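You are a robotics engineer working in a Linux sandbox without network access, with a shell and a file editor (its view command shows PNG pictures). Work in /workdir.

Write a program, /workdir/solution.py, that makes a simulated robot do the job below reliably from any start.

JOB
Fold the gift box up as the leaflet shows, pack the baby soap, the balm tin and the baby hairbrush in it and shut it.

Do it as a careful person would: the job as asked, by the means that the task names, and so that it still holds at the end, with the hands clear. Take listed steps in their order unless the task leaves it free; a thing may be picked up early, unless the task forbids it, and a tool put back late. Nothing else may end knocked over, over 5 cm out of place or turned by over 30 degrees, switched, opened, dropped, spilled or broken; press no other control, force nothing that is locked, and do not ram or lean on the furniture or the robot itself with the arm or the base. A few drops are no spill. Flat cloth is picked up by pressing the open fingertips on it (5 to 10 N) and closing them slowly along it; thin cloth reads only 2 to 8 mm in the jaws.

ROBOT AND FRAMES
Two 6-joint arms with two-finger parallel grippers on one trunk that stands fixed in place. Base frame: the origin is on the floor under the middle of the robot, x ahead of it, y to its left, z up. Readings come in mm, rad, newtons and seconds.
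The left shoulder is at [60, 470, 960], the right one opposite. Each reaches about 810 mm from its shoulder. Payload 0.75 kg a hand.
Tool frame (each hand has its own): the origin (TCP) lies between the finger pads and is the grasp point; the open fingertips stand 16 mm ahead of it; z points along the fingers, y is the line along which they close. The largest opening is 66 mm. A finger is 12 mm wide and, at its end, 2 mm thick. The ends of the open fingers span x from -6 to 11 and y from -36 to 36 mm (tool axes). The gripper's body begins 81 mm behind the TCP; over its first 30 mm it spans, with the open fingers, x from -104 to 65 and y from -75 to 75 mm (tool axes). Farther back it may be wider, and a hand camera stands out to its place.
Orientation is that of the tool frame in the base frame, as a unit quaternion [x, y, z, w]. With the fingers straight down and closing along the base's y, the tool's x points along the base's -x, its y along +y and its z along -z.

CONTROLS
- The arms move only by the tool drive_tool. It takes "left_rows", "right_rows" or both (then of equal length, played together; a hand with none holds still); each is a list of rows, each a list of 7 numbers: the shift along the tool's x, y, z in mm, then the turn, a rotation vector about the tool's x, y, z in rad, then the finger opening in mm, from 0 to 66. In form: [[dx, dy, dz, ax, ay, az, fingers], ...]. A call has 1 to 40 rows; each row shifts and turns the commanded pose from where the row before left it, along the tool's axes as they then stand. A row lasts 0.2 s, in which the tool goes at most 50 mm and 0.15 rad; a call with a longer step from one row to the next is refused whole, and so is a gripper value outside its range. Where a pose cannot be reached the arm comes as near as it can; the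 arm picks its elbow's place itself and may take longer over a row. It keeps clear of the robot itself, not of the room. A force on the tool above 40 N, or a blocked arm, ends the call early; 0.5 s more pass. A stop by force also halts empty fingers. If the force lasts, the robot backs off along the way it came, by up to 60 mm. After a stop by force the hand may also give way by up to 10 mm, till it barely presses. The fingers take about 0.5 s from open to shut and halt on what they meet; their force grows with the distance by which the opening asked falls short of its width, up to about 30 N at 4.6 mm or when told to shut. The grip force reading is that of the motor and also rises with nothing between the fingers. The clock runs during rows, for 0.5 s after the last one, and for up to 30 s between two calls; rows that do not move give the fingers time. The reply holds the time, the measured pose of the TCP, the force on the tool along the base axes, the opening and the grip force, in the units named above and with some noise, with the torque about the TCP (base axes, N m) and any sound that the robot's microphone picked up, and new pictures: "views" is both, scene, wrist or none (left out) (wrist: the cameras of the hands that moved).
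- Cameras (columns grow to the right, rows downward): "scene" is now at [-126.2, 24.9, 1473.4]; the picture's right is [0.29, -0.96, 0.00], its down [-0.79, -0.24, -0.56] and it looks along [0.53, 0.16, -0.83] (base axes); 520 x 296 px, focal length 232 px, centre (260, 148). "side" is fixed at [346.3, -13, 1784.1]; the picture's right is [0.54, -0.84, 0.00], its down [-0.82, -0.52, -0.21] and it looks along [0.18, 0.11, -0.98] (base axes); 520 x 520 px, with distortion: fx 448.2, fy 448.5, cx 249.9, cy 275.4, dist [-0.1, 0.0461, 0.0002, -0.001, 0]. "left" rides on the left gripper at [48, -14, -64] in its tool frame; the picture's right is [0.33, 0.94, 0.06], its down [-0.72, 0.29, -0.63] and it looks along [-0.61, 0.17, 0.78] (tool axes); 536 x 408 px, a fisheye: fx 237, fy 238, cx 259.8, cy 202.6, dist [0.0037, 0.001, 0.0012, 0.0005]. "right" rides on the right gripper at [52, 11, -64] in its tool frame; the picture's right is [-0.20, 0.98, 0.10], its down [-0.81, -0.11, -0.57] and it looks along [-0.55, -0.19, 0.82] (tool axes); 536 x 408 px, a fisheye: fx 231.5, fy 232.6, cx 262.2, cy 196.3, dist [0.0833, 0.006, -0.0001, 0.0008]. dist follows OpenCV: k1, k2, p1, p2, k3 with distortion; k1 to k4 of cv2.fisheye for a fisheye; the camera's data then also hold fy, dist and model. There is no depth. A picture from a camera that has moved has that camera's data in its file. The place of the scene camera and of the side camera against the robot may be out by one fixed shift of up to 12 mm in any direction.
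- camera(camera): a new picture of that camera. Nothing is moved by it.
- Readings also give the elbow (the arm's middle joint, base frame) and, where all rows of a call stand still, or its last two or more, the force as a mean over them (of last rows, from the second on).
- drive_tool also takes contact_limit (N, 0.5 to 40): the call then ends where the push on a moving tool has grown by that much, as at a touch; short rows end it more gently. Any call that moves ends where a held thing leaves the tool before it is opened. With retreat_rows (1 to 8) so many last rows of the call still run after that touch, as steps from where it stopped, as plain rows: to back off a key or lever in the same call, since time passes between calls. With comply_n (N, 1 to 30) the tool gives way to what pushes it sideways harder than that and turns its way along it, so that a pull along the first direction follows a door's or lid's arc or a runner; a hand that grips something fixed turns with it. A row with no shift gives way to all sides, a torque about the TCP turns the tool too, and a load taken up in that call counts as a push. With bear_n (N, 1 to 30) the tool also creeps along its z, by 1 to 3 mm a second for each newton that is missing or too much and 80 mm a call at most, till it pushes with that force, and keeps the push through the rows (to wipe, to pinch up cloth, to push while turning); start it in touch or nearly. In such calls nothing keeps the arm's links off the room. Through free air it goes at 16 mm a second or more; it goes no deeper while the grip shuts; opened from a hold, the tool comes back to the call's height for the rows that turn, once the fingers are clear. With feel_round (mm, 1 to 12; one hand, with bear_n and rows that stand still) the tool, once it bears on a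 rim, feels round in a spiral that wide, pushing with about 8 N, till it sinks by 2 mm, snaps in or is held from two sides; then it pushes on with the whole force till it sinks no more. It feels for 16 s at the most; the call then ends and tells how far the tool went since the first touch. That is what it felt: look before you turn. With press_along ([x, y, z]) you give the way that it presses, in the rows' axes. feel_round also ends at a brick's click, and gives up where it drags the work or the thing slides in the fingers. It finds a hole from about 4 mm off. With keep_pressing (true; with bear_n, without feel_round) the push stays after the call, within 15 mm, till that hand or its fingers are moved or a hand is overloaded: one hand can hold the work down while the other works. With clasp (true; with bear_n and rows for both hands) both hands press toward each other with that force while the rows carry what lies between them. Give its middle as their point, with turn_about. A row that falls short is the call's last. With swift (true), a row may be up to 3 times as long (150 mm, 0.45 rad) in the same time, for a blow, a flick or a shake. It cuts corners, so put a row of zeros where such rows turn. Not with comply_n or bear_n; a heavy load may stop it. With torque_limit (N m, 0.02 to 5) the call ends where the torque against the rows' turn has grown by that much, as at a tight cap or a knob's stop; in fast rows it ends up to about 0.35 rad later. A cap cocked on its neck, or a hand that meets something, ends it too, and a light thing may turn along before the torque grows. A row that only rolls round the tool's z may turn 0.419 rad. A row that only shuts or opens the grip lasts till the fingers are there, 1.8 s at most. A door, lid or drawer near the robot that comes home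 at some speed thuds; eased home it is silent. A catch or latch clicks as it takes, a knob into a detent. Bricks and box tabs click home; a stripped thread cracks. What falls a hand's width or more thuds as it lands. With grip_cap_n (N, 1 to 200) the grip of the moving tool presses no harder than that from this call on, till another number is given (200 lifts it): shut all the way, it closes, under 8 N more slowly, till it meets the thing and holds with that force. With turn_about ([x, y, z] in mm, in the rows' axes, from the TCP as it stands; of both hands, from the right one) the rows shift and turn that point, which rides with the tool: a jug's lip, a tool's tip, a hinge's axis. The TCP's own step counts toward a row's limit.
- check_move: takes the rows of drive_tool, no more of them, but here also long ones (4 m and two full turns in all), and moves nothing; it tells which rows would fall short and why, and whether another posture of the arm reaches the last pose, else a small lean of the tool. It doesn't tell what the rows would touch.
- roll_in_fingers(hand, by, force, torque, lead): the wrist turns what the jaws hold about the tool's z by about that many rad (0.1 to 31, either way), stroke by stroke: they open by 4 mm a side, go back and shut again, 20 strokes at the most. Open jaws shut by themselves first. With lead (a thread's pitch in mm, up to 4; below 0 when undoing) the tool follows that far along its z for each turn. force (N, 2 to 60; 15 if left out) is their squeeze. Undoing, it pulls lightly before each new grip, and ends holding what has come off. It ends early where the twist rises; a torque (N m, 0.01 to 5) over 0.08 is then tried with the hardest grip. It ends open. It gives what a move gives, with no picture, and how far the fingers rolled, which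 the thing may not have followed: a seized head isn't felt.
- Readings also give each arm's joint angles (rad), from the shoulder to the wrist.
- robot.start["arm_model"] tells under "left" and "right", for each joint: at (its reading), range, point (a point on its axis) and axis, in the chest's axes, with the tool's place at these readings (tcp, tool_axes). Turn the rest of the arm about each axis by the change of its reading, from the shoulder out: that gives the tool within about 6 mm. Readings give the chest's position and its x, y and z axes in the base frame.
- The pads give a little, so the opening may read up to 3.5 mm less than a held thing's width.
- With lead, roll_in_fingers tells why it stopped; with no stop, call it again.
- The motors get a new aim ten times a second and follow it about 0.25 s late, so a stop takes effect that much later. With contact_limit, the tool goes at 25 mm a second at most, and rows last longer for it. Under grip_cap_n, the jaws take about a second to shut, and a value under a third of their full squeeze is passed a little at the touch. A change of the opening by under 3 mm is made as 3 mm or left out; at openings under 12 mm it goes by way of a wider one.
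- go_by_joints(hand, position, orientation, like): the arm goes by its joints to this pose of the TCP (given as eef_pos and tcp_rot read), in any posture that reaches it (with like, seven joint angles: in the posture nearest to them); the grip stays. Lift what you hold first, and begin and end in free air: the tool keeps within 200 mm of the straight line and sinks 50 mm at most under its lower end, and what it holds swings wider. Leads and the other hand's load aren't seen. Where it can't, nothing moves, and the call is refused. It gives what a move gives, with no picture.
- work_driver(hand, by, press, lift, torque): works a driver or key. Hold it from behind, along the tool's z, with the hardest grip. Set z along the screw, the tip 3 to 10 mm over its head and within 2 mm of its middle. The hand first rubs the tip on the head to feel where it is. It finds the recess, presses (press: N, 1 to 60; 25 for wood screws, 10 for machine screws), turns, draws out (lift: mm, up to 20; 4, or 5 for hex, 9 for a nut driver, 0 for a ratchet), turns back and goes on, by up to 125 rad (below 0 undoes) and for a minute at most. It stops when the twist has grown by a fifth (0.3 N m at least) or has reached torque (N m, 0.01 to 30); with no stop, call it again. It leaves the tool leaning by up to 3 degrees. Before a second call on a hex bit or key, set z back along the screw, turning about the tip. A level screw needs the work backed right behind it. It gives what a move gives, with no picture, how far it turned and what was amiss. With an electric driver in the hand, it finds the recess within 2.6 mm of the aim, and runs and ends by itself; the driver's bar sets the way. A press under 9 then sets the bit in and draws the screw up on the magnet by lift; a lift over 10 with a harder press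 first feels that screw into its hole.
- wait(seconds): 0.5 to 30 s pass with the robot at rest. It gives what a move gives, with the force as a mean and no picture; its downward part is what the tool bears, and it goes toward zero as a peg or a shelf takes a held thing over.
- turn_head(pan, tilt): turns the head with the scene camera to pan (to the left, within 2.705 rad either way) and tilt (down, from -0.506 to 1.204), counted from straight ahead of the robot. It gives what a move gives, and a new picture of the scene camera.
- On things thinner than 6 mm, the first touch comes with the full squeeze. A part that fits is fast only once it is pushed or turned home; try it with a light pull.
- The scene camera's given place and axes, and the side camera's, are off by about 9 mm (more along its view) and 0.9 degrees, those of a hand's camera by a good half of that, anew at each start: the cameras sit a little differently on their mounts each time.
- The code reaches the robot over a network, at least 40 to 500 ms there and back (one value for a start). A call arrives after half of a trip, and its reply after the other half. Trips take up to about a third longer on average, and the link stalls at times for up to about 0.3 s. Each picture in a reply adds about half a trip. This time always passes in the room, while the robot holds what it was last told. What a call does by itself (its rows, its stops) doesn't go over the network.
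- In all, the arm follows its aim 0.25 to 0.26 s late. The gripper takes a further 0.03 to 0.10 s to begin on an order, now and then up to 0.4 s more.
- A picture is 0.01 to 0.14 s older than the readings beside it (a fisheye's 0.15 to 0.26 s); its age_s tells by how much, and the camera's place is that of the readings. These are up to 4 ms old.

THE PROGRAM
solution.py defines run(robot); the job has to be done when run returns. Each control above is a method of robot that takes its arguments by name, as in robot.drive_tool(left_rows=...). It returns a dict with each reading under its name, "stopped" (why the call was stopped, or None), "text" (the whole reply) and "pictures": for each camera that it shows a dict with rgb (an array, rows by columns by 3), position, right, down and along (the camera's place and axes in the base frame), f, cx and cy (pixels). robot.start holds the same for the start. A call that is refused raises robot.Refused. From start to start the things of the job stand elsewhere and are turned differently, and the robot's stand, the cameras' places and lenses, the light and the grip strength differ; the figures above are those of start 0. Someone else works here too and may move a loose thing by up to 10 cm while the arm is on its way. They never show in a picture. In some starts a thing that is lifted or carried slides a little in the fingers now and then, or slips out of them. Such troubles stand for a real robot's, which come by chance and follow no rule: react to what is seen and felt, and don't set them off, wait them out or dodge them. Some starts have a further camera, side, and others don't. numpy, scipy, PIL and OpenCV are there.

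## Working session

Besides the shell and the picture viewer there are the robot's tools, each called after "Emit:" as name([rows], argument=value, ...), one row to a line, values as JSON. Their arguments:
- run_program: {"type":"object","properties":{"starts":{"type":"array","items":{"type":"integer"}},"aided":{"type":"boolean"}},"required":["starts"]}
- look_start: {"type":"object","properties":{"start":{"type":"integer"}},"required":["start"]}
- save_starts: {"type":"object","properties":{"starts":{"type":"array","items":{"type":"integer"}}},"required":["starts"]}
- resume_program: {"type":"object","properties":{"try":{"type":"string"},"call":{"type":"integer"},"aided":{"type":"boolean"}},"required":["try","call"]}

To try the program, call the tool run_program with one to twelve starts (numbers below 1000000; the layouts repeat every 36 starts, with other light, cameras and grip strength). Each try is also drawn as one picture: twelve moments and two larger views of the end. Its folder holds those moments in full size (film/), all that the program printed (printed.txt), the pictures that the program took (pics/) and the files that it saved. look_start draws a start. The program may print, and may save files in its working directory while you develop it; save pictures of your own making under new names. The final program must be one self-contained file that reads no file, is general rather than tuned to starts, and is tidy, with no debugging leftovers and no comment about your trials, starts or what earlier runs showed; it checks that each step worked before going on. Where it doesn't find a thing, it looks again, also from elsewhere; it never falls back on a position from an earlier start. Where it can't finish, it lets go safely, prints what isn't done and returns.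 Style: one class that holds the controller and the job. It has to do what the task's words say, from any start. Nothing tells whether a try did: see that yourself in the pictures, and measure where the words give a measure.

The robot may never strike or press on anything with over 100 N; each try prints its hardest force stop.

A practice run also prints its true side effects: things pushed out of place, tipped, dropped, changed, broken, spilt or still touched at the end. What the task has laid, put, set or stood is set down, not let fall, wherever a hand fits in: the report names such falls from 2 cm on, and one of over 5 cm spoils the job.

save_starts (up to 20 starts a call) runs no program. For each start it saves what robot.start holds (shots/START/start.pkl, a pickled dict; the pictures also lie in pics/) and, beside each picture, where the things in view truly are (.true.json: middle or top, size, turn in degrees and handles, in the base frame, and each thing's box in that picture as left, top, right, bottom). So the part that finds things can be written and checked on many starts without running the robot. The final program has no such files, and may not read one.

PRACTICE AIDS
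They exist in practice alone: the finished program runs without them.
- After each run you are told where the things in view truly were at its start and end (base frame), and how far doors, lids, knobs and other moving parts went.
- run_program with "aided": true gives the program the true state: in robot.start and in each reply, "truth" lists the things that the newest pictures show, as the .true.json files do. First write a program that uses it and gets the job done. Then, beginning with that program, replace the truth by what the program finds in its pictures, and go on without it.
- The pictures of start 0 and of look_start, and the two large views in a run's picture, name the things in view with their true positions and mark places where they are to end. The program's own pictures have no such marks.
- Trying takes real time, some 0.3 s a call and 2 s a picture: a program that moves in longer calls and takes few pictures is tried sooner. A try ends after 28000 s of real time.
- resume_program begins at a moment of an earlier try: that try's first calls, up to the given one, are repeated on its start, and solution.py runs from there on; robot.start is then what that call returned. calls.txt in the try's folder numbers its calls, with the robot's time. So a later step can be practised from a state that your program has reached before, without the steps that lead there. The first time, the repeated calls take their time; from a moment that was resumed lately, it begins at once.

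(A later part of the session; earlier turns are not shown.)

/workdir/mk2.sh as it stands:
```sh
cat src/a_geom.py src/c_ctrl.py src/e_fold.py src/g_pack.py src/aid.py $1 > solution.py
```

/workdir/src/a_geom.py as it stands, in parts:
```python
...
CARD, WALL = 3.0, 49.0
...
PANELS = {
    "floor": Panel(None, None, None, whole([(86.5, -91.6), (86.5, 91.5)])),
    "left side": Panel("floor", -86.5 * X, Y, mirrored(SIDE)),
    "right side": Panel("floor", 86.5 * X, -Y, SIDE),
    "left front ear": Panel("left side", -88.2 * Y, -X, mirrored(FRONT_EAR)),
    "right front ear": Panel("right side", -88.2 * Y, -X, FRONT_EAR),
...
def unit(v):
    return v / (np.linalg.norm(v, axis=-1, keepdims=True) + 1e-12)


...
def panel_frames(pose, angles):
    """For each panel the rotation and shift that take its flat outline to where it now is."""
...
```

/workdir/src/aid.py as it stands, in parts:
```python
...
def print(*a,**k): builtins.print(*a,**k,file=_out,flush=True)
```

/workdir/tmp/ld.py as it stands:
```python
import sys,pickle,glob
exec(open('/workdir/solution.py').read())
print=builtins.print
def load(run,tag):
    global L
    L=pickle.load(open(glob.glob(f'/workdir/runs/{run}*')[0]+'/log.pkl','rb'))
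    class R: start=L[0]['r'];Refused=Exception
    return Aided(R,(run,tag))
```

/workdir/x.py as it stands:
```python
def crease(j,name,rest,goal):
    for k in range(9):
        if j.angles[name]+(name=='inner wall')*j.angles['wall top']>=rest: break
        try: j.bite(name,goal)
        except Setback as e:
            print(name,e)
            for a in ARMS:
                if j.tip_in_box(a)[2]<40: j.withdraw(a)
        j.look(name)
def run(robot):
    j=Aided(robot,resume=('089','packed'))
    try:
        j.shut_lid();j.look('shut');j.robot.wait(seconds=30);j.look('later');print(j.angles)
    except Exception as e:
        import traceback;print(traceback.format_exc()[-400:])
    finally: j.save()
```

```bash
cd /workdir; cp -r src tmp/src_090; python3 - <<'E'
import pickle,cv2,numpy as np
L=pickle.load(open('runs/090_start32/log.pkl','rb'))
P=[(k,c) for e in L for k,c in e['r'].get('pictures',{}).items()]
L0=pickle.load(open('runs/089_start32/log.pkl','rb'))
P0=[(k,c) for e in L0[:20] for k,c in e['r'].get('pictures',{}).items()]
def f(c):
    o=np.zeros((420,536,3),np.uint8);i=c['rgb'][:420];o[:i.shape[0],:i.shape[1]]=i;return o[:,:,::-1]
cv2.imwrite('tmp/a.png',np.vstack([np.hstack([f(c) for k,c in p[-4:] if k!='side']) for p in (P0,P)]))
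E
```

```text
(no output)
```

View /workdir/tmp/a.png

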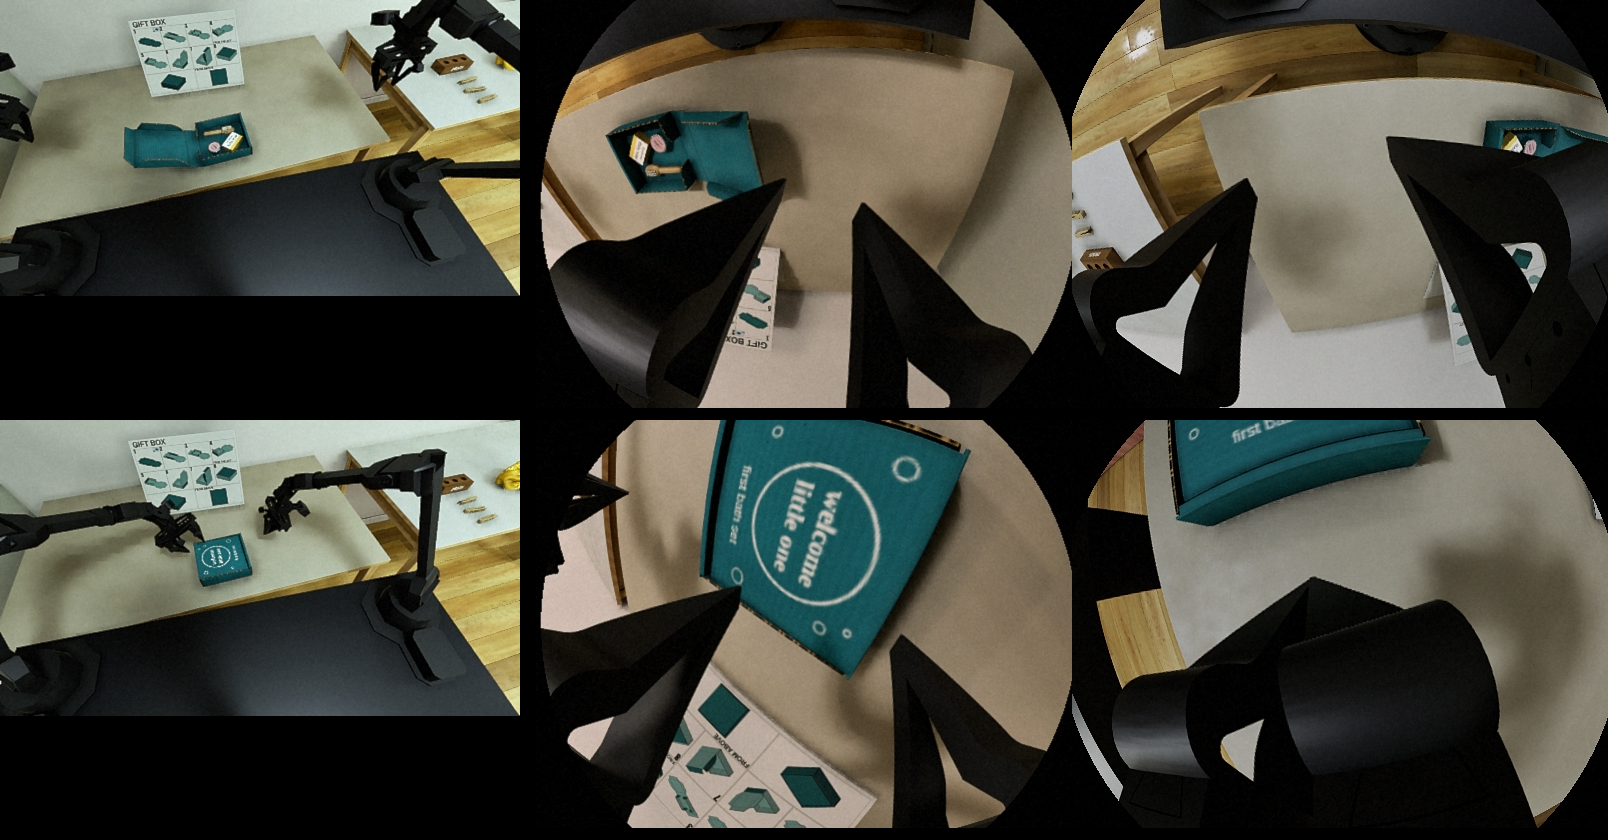

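```bash
cd /workdir && python3 - <<'E'
import pickle,cv2,numpy as np,glob
def get(run,tag,cam):
    L=pickle.load(open(glob.glob(f'runs/{run}*')[0]+'/log.pkl','rb'))
    return [e['r']['pictures'][cam]['rgb'] for e in L if e['tag']==tag and cam in e['r'].get('pictures',{})][-1][:,:,::-1]
I=[get('088','raised','left'),get('088','raised','right'),get('088','tin','right'),get('087','raised','right'),get('089','soap','right')]
L=pickle.load(open('runs/006_start6/log.pkl','rb'));print(type(L),len(L),L[1].keys() if isinstance(L[1],dict) else '')
P=[c['rgb'] for e in L for k,c in (e.get('r',e)).get('pictures',{}).items() if k=='left'];I.append(P[3][:,:,::-1]);print(len(P))
cv2.imwrite('tmp/a.png',np.vstack([np.hstack(I[:3]),np.hstack(I[3:])]))
E
cat tmp/ba2.py | head -70; cat tmp/fg.py
```

```text
<class 'list'> 56 dict_keys(['tag', 'r', 'last', 'cmd'])
23
import sys,pickle
for f in('dev','kin','vis'): exec(open(f+'.py').read())
out=pickle.load(open('tmp/ba.pkl','rb'))
def grav(h,q):
    p,R,P,Ax=fk(h,q,True)
    ms=[(0.8,P[1]+(P[2]-P[1])*0.7,1),(0.73,(P[2]+P[3])/2,2),(0.75,p+R@[-20,0,-115],5)]
    return np.array([sum(Ax[j]@np.cross((c-P[j])/1000,[0,0,-9.8*m]) for m,c,k in ms if j<=k) for j in range(6)])
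G={'off':(6,3),'mp':(3,4),'mr':(3,.4),'base':(3,10),'tilt':(2,1),'sag':(6,.5),'lash':(6,.5),'len':(3,3),'gain':(6,2),'sin':(12,1),'tA':(3,10),'tB':(3,10),'tC':(3,10),'tD':(3,10),'rD':(2,2),'rB':(2,2),'poff':(5,3)}
def fit(h,V,use):
    def un(x):
        d={k:np.zeros(n) for k,(n,s) in G.items()};i=0
        for k in use: d[k]=x[i:i+G[k][0]];i+=G[k][0]
        return d
    sig=np.concatenate([[G[k][1]]*G[k][0] for k in use])
    def err(x):
        d=un(x);E=[]
        for c in V:
            q=c['q']
            dq=d['off']+d['sag']*c['tau']+d['lash']*np.sign(c['qc']-q)+d['gain']*(q-V[0]['q'])+d['sin'][:6]*np.sin(q)+d['sin'][6:]*np.cos(q)
            p,R,P,Ax=fk(h,q+np.radians(dq),True)
            p=p+d['len'][0]*unit(P[2]-P[1])+d['len'][1]*unit(P[3]-P[2])+d['len'][2]*Ax[1]
            fr=lambda y,z:np.c_[np.cross(y,z),y,z]
            g=SIGN[h];p=p+fr(Ax[1],Z)@d['tA']+fr(Ax[2],g*Ax[3])@d['tB']+fr(Ax[4],g*Ax[3])@d['tC']+fr(Ax[4],g*Ax[5])@d['tD']+np.radians(d['poff'])@np.cross(Ax[:5],p-P[:5])
            R=expm(np.radians(d['rD'][0]*np.cross(Ax[4],Ax[5])+d['rD'][1]*np.cross(Ax[4],Ax[3])+d['rB'][0]*np.cross(Ax[2],Ax[3])+d['rB'][1]*np.cross(Ax[0],Ax[1])))@R
            T=expm(np.radians([*d['tilt'],0]));p=P[0]+T@(p-P[0])+d['base'];R=T@R
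            E.append(np.r_[p+R@(c['mp']+d['mp'])-c['fp'],np.degrees(rv(R@expm(np.radians(d['mr']))@c['mR']@c['fR'].T))])
        return np.array(E)
    W=np.array([c['W'] for c in V])
    r=least_squares(lambda x:np.r_[np.einsum('nij,nj->ni',W,err(x)).ravel(),x/sig],np.zeros(len(sig)))
    return r.cost,un(r.x),err(r.x)
for run,(pose,VV) in out.items():
  for h in H:
    V=[c for c in VV[h] if len(c['m'][0])>60]
    for c in V:
        c['tau']=grav(h,c['q']);C=np.linalg.inv(c['J'].T@c['J'])*1+np.diag([.3]*3+[.05]*3)**2;c['W']=np.linalg.cholesky(np.linalg.inv(C)).T
    b=['off','mp','mr']+sys.argv[1:]
    c,d,e=fit(h,V,b);print(run,h,len(V),round(c),e.std(0),{k:d[k] for k in b})
    print('     ',{k:round(fit(h,V,b+[k])[0]) for k in G if k not in b})
import sys,pickle,os
for f in('dev','kin','vis'): exec(open(f+'.py').read())
np.set_printoptions(precision=2)
def dark_edges(rgb):
    v=cv2.GaussianBlur(rgb.astype(np.float32).max(2),(0,0),0.7)
    m=cv2.morphologyEx((v<62).astype(np.uint8),cv2.MORPH_OPEN,np.ones((3,3)))
    P=[];N=[]
    for k in cv2.findContours(m,cv2.RETR_LIST,cv2.CHAIN_APPROX_NONE)[0]:
        k=k[:,0].astype(float)
        if len(k)<100: continue
        t=np.roll(k,-3,0)-np.roll(k,3,0);t/=np.linalg.norm(t,axis=1)[:,None]+1e-9
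        P.append(k[::2]);N.append(np.c_[-t[:,1],t[:,0]][::2])
    P=np.vstack(P);N=np.vstack(N);t=np.arange(-4,5.01,.5)
    S=P[:,None]+t[:,None]*N[:,None];a=map_coordinates(v,[S[...,1],S[...,0]],order=1)
    d=np.maximum(a[:,2:]-a[:,:-2],0);w=np.maximum(d-0.6*d.max(1,keepdims=True),0)+1e-9
    off=(w*t[1:-1]).sum(1)/w.sum(1);ok=(a[:,-4:].min(1)>a[:,:3].mean(1)+40)&(abs(off)<3)
    return (P+(off[:,None]-.3)*N)[ok],N[ok]
def lines(s,g):
    x0,x1,yi,yo,a0,a1,b0,b1,c0,c1=s;A=[];B=[]
    for sg in(1,-1):
        T=np.array([[x0,yi,16],[x1,yi,16],[x1,yo,16],[x0,yo,16]]);D=np.array([[a0,b0,-1],[a1,b1,-1],[a1,c1,-1],[a0,c0,-1]])*35
        for i in range(4):
            for a,b in((T[i],T[i]+D[i]),(T[i],T[(i+1)%4])):
                A.append((a+[0,g/2,0])*[1,sg,1]);B.append((b+[0,g/2,0])*[1,sg,1])
    return np.array(A),np.array(B)
def fmatch(c,p,R,A,B,gate):
    U=[];Nn=[];E=[]
    for f in(0,8):
        Vs=np.vstack([A[f:f+8],B[f:f+8]])-p
        for e in range(f,f+8):
            n=unit(np.cross(A[e]-p,B[e]-p));d=Vs@n
            if d.min()<-1e-3 and d.max()>1e-3: continue
            if d.max()>1e-3: n=-n
            k=int(np.linalg.norm(B[e]-A[e]))+1;P=A[e]+((np.arange(k)+.5)/k)[:,None]*(B[e]-A[e])
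            u=to_pixels(c,(P-p)@R);v=to_pixels(c,(P+.1*n-p)@R)-u
            U.append(u);Nn.append(v/np.linalg.norm(v,axis=1)[:,None]);E+=[e]*k
    U=np.vstack(U);Nn=np.vstack(Nn);E=np.array(E);k=gate*2
    d,i=cKDTree(np.c_[c['px'],k*c['nr']]).query(np.c_[U,k*Nn]);ok=d<gate
    return i[ok],E[ok]
C=[]
for st in sorted(map(int,os.listdir('shots'))):
    d=pickle.load(open(f'shots/{st}/start.pkl','rb'))
    for h in H:
        c=dict(d['pictures'][h]);c['px'],c['nr']=dark_edges(c['rgb']);c['rays']=to_rays(c,c['px']);R=Rot.from_quat(d[h+'_tcp_rot']).as_matrix()
        c['p0']=R.T@(c['position']-d[h+'_eef_pos']);c['R']=R.T@np.c_[c['right'],c['down'],c['along']];c['x']=np.zeros(6);c['id']=(st,h);C.append(c)
s=np.array([-2.5,9.5,0,2,-.5,.2,.07,.07,.42,.42])
cam=lambda c,x:(c['p0']+x[:3],expm(np.radians(x[3:]))@c['R'])
sig=np.array([5,5,5,.4,.4,.4])*2
for it,gate in enumerate((60,50,35,20,10,6,5,5,4,4,4)):
    A,B=lines(s,66)
    Hh=np.diag(1/np.array([3,3,.01,.3]+[.2]*6)**2);gg=0;rr=[]
    for c in C:
        m=c['m']=fmatch(c,*cam(c,c['x']),A,B,gate)
        f=lambda x,A=A,B=B:np.r_[edge_residual(c,*cam(c,x),A,B,m),x/sig]
        r=least_squares(f,c['x'],loss='cauchy',f_scale=gate/5);c['x']=r.x;r=r.fun;c['r']=r
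        w=1/(1+(r/(gate/5))**2);w[-6:]=1
        Jc=np.array([(f(c['x']+e*.01)-r)/.01 for e in np.eye(6)]).T;Jx=np.array([(f(c['x'],*lines(s+e*.001,66))-r)/.001 for e in np.eye(10)]).T
        Ci=np.linalg.inv(Jc.T@(w[:,None]*Jc));Wx=Jx.T@(w[:,None]*Jc)
        Hh=Hh+Jx.T@(w[:,None]*Jx)-Wx@Ci@Wx.T;gg=gg+Jx.T@(w*r)-Wx@Ci@Jc.T@(w*r)
    if it>=2: s=s-np.linalg.solve(Hh,gg)
print(s.round(3).tolist(),np.median([np.median(abs(c['r'])) for c in C]))
Xs=np.array([c['x'] for c in C]);print(Xs.mean(0),Xs.std(0),sorted(len(c['m'][0]) for c in C)[::6])
print(np.std([c['R'].T@c['x'][:3] for c in C],0))
for c in C:
    if c['id'][0] in(26,32,6): print(c['id'],c['x'],len(c['m'][0]))
```

View /workdir/tmp/a.png

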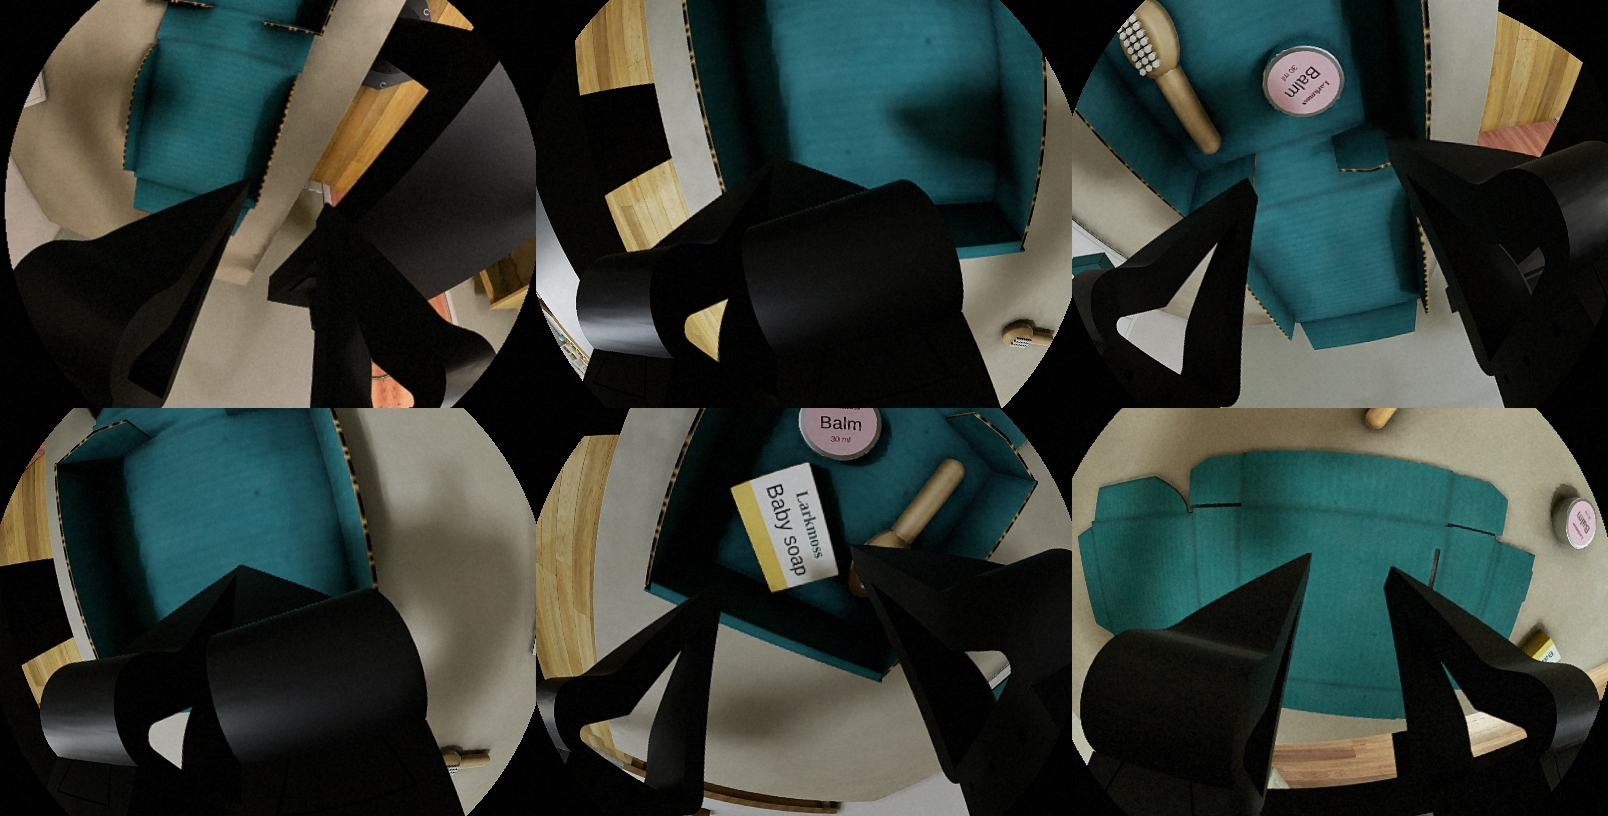

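```bash
cd /workdir && cat > src/b_pix.py <<'E'


# A picture with what was found in it: rims of dark things (pixel and outward normal), the dots on the card's
# cut edges, and for each pixel how much it speaks for card.
View = namedtuple("View", "name picture joints place axes rims dots card")


def to_pixels(picture, d):
    """Pixels of directions given in the camera's axes."""
    side = np.linalg.norm(d[..., :2], axis=-1, keepdims=True) + 1e-9
    if picture.get("model") == "fisheye":
        angle = np.arctan2(side, d[..., 2:])
        radius = angle * np.polyval([*picture["dist"][::-1], 1], np.minimum(angle, 1.6) ** 2)
    else:
        radius = side / np.maximum(d[..., 2:], 0.1 * side)
    return d[..., :2] * radius / side * [picture["f"], picture.get("fy", picture["f"])] + [picture["cx"], picture["cy"]]


def to_rays(picture, pixels):
    """Directions, in the camera's axes, of pixels."""
    flat = (pixels - [picture["cx"], picture["cy"]]) / [picture["f"], picture.get("fy", picture["f"])]
    angles = np.linspace(0, 1.46, 600)
    radii = (to_pixels(picture, np.c_[np.sin(angles), 0 * angles, np.cos(angles)])[:, 0] - picture["cx"]) / picture["f"]
    angle = np.interp(np.linalg.norm(flat, axis=-1, keepdims=True), radii, angles)
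    return np.concatenate([unit(flat) * np.sin(angle), np.cos(angle)], -1)


def disc(size):
    return cv2.getStructuringElement(cv2.MORPH_ELLIPSE, (size, size))


def find_rims(dark, light):
    """Where a mask ends against something lighter, to a fraction of a pixel, with the outward normals."""
    rims = [np.zeros((0, 4))]
    for contour in cv2.findContours(dark, cv2.RETR_LIST, cv2.CHAIN_APPROX_NONE)[0]:
        if len(contour) >= 30:
            points = contour[:, 0].astype(float)
            along = unit(np.roll(points, -4, 0) - np.roll(points, 4, 0))
            rims.append(np.c_[points, -along[:, 1], along[:, 0]][::3])
    rims, steps = np.vstack(rims), np.arange(-4, 5.1, 0.5)
    across = rims[:, None, :2] + steps[:, None] * rims[:, None, 2:]
    profile = map_coordinates(light, [across[..., 1], across[..., 0]], order=1)
    rise = np.maximum(profile[:, 2:] - profile[:, :-2], 0)
    weight = np.maximum(rise - 0.6 * rise.max(1, keepdims=True), 0) + 1e-9
    offset = weight @ steps[1:-1] / weight.sum(1)
    rims[:, :2] += offset[:, None] * rims[:, 2:]
    return rims[(profile[:, -4:].min(1) > 1.5 * profile[:, :3].mean(1) + 28) & (abs(offset) < 3)]


def find_features(picture):
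    rgb = cv2.GaussianBlur(picture["rgb"].astype(np.float32), (0, 0), 0.7)
    red, green, blue = np.moveaxis(rgb, 2, 0)
    close_up = picture.get("model") == "fisheye"
    plain = cv2.morphologyEx(red, cv2.MORPH_OPEN, disc(7 if close_up else 1))
    teal = (green - red) / (green + red + 20) > 0.17
    dark = teal | (plain < np.maximum(22, 0.38 * cv2.dilate(plain, disc(11))))
    dark = cv2.morphologyEx(dark.astype(np.uint8), cv2.MORPH_OPEN, disc(3))
    dots = (red == cv2.dilate(red, disc(5))) & (red > 1.6 * plain + 20) & (red > blue + 4) & (dark > 0)
    dots &= cv2.dilate(teal.astype(np.uint8), disc(25)) > 0
    card = np.where(dark, np.where(teal, 1.0, 0.0), np.clip((25 - plain) / 30, -1, 0)).astype(np.float32)
    return find_rims(dark, plain), np.argwhere(dots)[:, ::-1].astype(float), card


def card_edges():
    """The edges of each panel's two faces and of its middle layer: panel, layer, both ends, and whether it is dotted."""
    edges = []
    for (index, (name, panel)), layer in product(enumerate(PANELS.items()), (-1, 1, 0)):
        for a, b in zip(panel.outline, np.roll(panel.outline, -1, 0)):
            dotted = not layer and abs(a[0] + b[0]) > 200 and abs(a[1] - b[1]) > abs(a[0] - b[0])
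            edges.append((index, layer, *a, layer * CARD / 2, *b, layer * CARD / 2, dotted))
    return np.array(edges)


EDGES = card_edges()
EDGE_STEPS = np.ceil(np.linalg.norm(EDGES[:, 5:8] - EDGES[:, 2:5], axis=1) / 8).astype(int)
STEP_EDGE = np.repeat(np.arange(len(EDGES)), EDGE_STEPS)
STEP_SHARE = np.concatenate([np.arange(count) / count for count in EDGE_STEPS])[:, None]
LOOPS = np.split(np.arange(len(STEP_EDGE)), np.flatnonzero(np.diff(EDGES[STEP_EDGE, 1])) + 1)
NEXT_STEP = np.concatenate([np.roll(loop, -1) for loop in LOOPS])


def edge_ends(pose, angles):
    rots, shifts = (np.array(part)[EDGES[:, 0].astype(int)] for part in zip(*panel_frames(pose, angles).values()))
    return np.einsum("nij,nkj->kni", rots, EDGES[:, 2:8].reshape(-1, 2, 3)) + shifts


def draw_card(picture, place, axes, ends):
    """The pixels that the card covers, and its edges as short pieces between pixels."""
    points = ends[0, STEP_EDGE] * (1 - STEP_SHARE) + ends[1, STEP_EDGE] * STEP_SHARE
    pixels = to_pixels(picture, (points - place) @ axes)
    cover, fixed = np.zeros(picture["rgb"].shape[:2], np.uint8), np.round(16 * pixels).astype(np.int32)
    for loop in LOOPS:
        cv2.fillPoly(cover, [fixed[loop]], 1, shift=4)
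    return cover, np.stack([pixels, pixels[NEXT_STEP]], 1)


def pair_up(points, normals, pieces, outward, gate):
    """For the points that lie within a gate of a piece that faces their way: their numbers and the pieces'."""
    if not len(points) or not len(pieces):
        return np.zeros(0, int), np.zeros(0, int)
    tree = cKDTree(np.c_[pieces.mean(1), (gate + 8) * outward])
    near = tree.query(np.c_[points, (gate + 8) * normals], range(1, min(4, len(pieces)) + 1))[1]
    along, off = pieces[near, 1] - pieces[near, 0], points[:, None] - pieces[near, 0]
    off -= along * np.clip((off * along).sum(-1) / ((along ** 2).sum(-1) + 1e-9), 0, 1)[..., None]
    gap = np.hypot(np.linalg.norm(off, axis=-1), 1.5 * gate * np.linalg.norm(normals[:, None] - outward[near], axis=-1))
    kept = np.flatnonzero(gap.min(1) < gate)
    return kept, near[kept, gap[kept].argmin(1)]


def match_card(view, place, axes, ends, gate):
    """The rays of the rims and dots that lie near an edge of the card as it is believed to be, and those edges."""
    cover, pieces = draw_card(view.picture, place, axes, ends)
    outward = unit(pieces[:, 1] - pieces[:, 0]) @ [[0, 1], [-1, 0]]
    beside = pieces.mean(1) + np.array([1.5, 4, -1.5, -4])[:, None, None] * outward
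    ahead, behind = map_coordinates(cover, [beside[..., 1], beside[..., 0]], order=0, cval=1).reshape(2, 2, -1).any(1)
    outward[ahead] *= -1
    outer, dotted = np.flatnonzero((ahead != behind) & (EDGES[STEP_EDGE, 1] != 0)), np.flatnonzero(EDGES[STEP_EDGE, 8])
    twin = np.concatenate([LOOPS[i + (1, -1, 0)[i % 3]] for i in range(len(LOOPS))])[outer]
    outer = outer[((pieces[outer] - pieces[twin]).mean(1) * outward[outer]).sum(1) >= 0]
    rims, at_rims = pair_up(view.rims[:, :2], view.rims[:, 2:], pieces[outer], outward[outer], gate)
    dots, at_dots = pair_up(view.dots, 0 * view.dots, pieces[dotted], 0 * outward[dotted], gate)
    rays = to_rays(view.picture, np.vstack([view.rims[rims, :2], view.dots[dots]]))
    return rays, STEP_EDGE[np.r_[outer[at_rims], dotted[at_dots]]]


def off_edges(view, place, axes, ends, rays):
    """By how many pixels rays pass the edges with these ends."""
    return view.picture["f"] * (unit(np.cross(ends[0] - place, ends[1] - place)) @ axes * rays).sum(1)
E
cat > tmp/v1.py <<'E'
exec(open('/workdir/tmp/ld.py').read())
import time
def get(run,tag,cam):
    j=load(run,tag)
    i=[i for i,e in enumerate(L) if e['tag']==tag and cam in e['r'].get('pictures',{})][-1]
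    return L[i]['r']['pictures'][cam]
I=[]
for a in [('088','raised','left'),('088','raised','right'),('088','tin','right'),('087','raised','right'),('089','soap','right'),('089','packed','left')]:
    c=get(*a);t=time.time();r,d,card=find_features(c);print(time.time()-t,len(r),len(d))
    im=(255*(c['rgb'][:,:,::-1]/255)**.7).astype(np.uint8).copy()
    for p in r: cv2.circle(im,tuple(np.round(p[:2]).astype(int)),1,(0,0,255),-1)
    for p in d: cv2.circle(im,tuple(np.round(p[:2]).astype(int)),1,(0,255,255),-1)
    I.append(im)
cv2.imwrite('/workdir/tmp/a.png',np.vstack([np.hstack(I[:3]),np.hstack(I[3:])]))
E
sed -i 's#src/a_geom.py#src/a_geom.py src/b_pix.py#' mk2.sh; sh mk2.sh x.py; cd tmp; OMP_NUM_THREADS=1 python3 v1.py
```

```text
0.021776914596557617 752 10
0.008264303207397461 596 14
0.008471965789794922 726 14
0.008037090301513672 503 1
0.00887751579284668 908 28
0.00885462760925293 778 12
```

View /workdir/tmp/a.png

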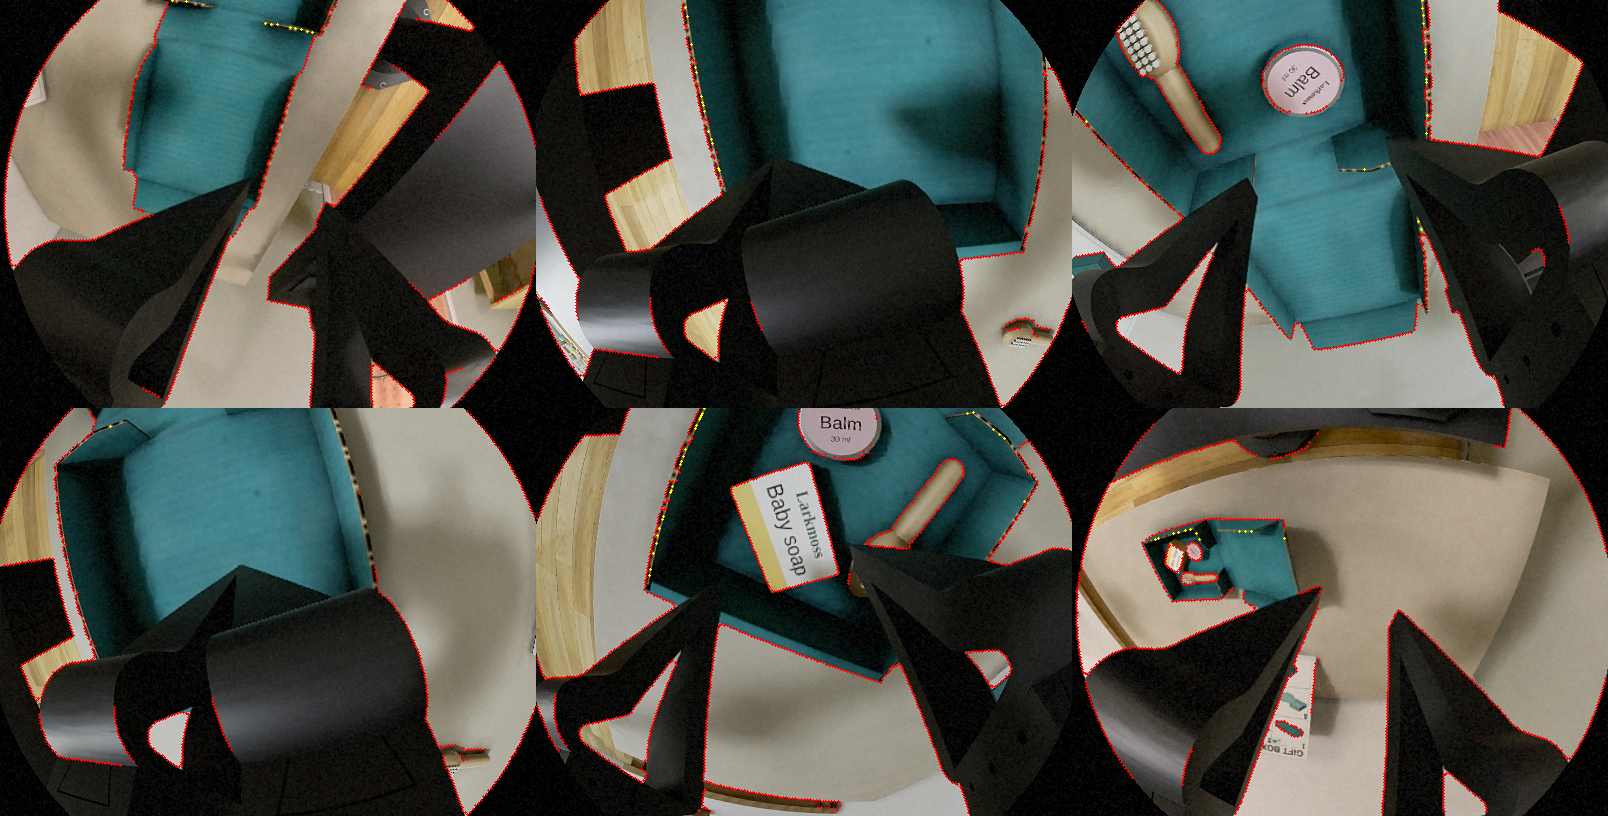

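```bash
cd /workdir && ls && wc -l src/*.py && cat mk2.sh x0.py pr.sh
```

```text
cal.py
dev.py
dev2.py
dry.py
e1.py
e10.py
e11.py
e12.py
e2.py
e3.py
e4.py
e5.py
e6.py
e7.py
e8.py
e9.py
kin.py
lib0.py
mk.sh
mk2.sh
out.txt
pics
pr.sh
runs
shots
show.py
solution.py
src
start0
tmp
vis.py
x.py
x0.py
x2.py
  250 src/a_geom.py
   57 src/aid.py
  128 src/b_pix.py
  277 src/c_ctrl.py
  357 src/e_fold.py
   46 src/g_pack.py
 1115 total
cat src/a_geom.py src/b_pix.py src/c_ctrl.py src/e_fold.py src/g_pack.py src/aid.py $1 > solution.py
def crease(j,name,rest,goal):
    for k in range(9):
        if j.angles[name]+(name=='inner wall')*j.angles['wall top']>=rest: break
        try: j.bite(name,goal)
        except Setback as e:
            print(name,e)
            for a in ARMS:
                if j.tip_in_box(a)[2]<40: j.withdraw(a)
        j.look(name)
for d in $(ls -d /workdir/runs/$(ls /workdir/runs | tail -1 | cut -c1-3)*); do echo "== $(basename $d) last call: $(tail -1 $d/calls.txt | cut -c1-20)"; tail -c ${1:-5000} $d/out.txt; done
```

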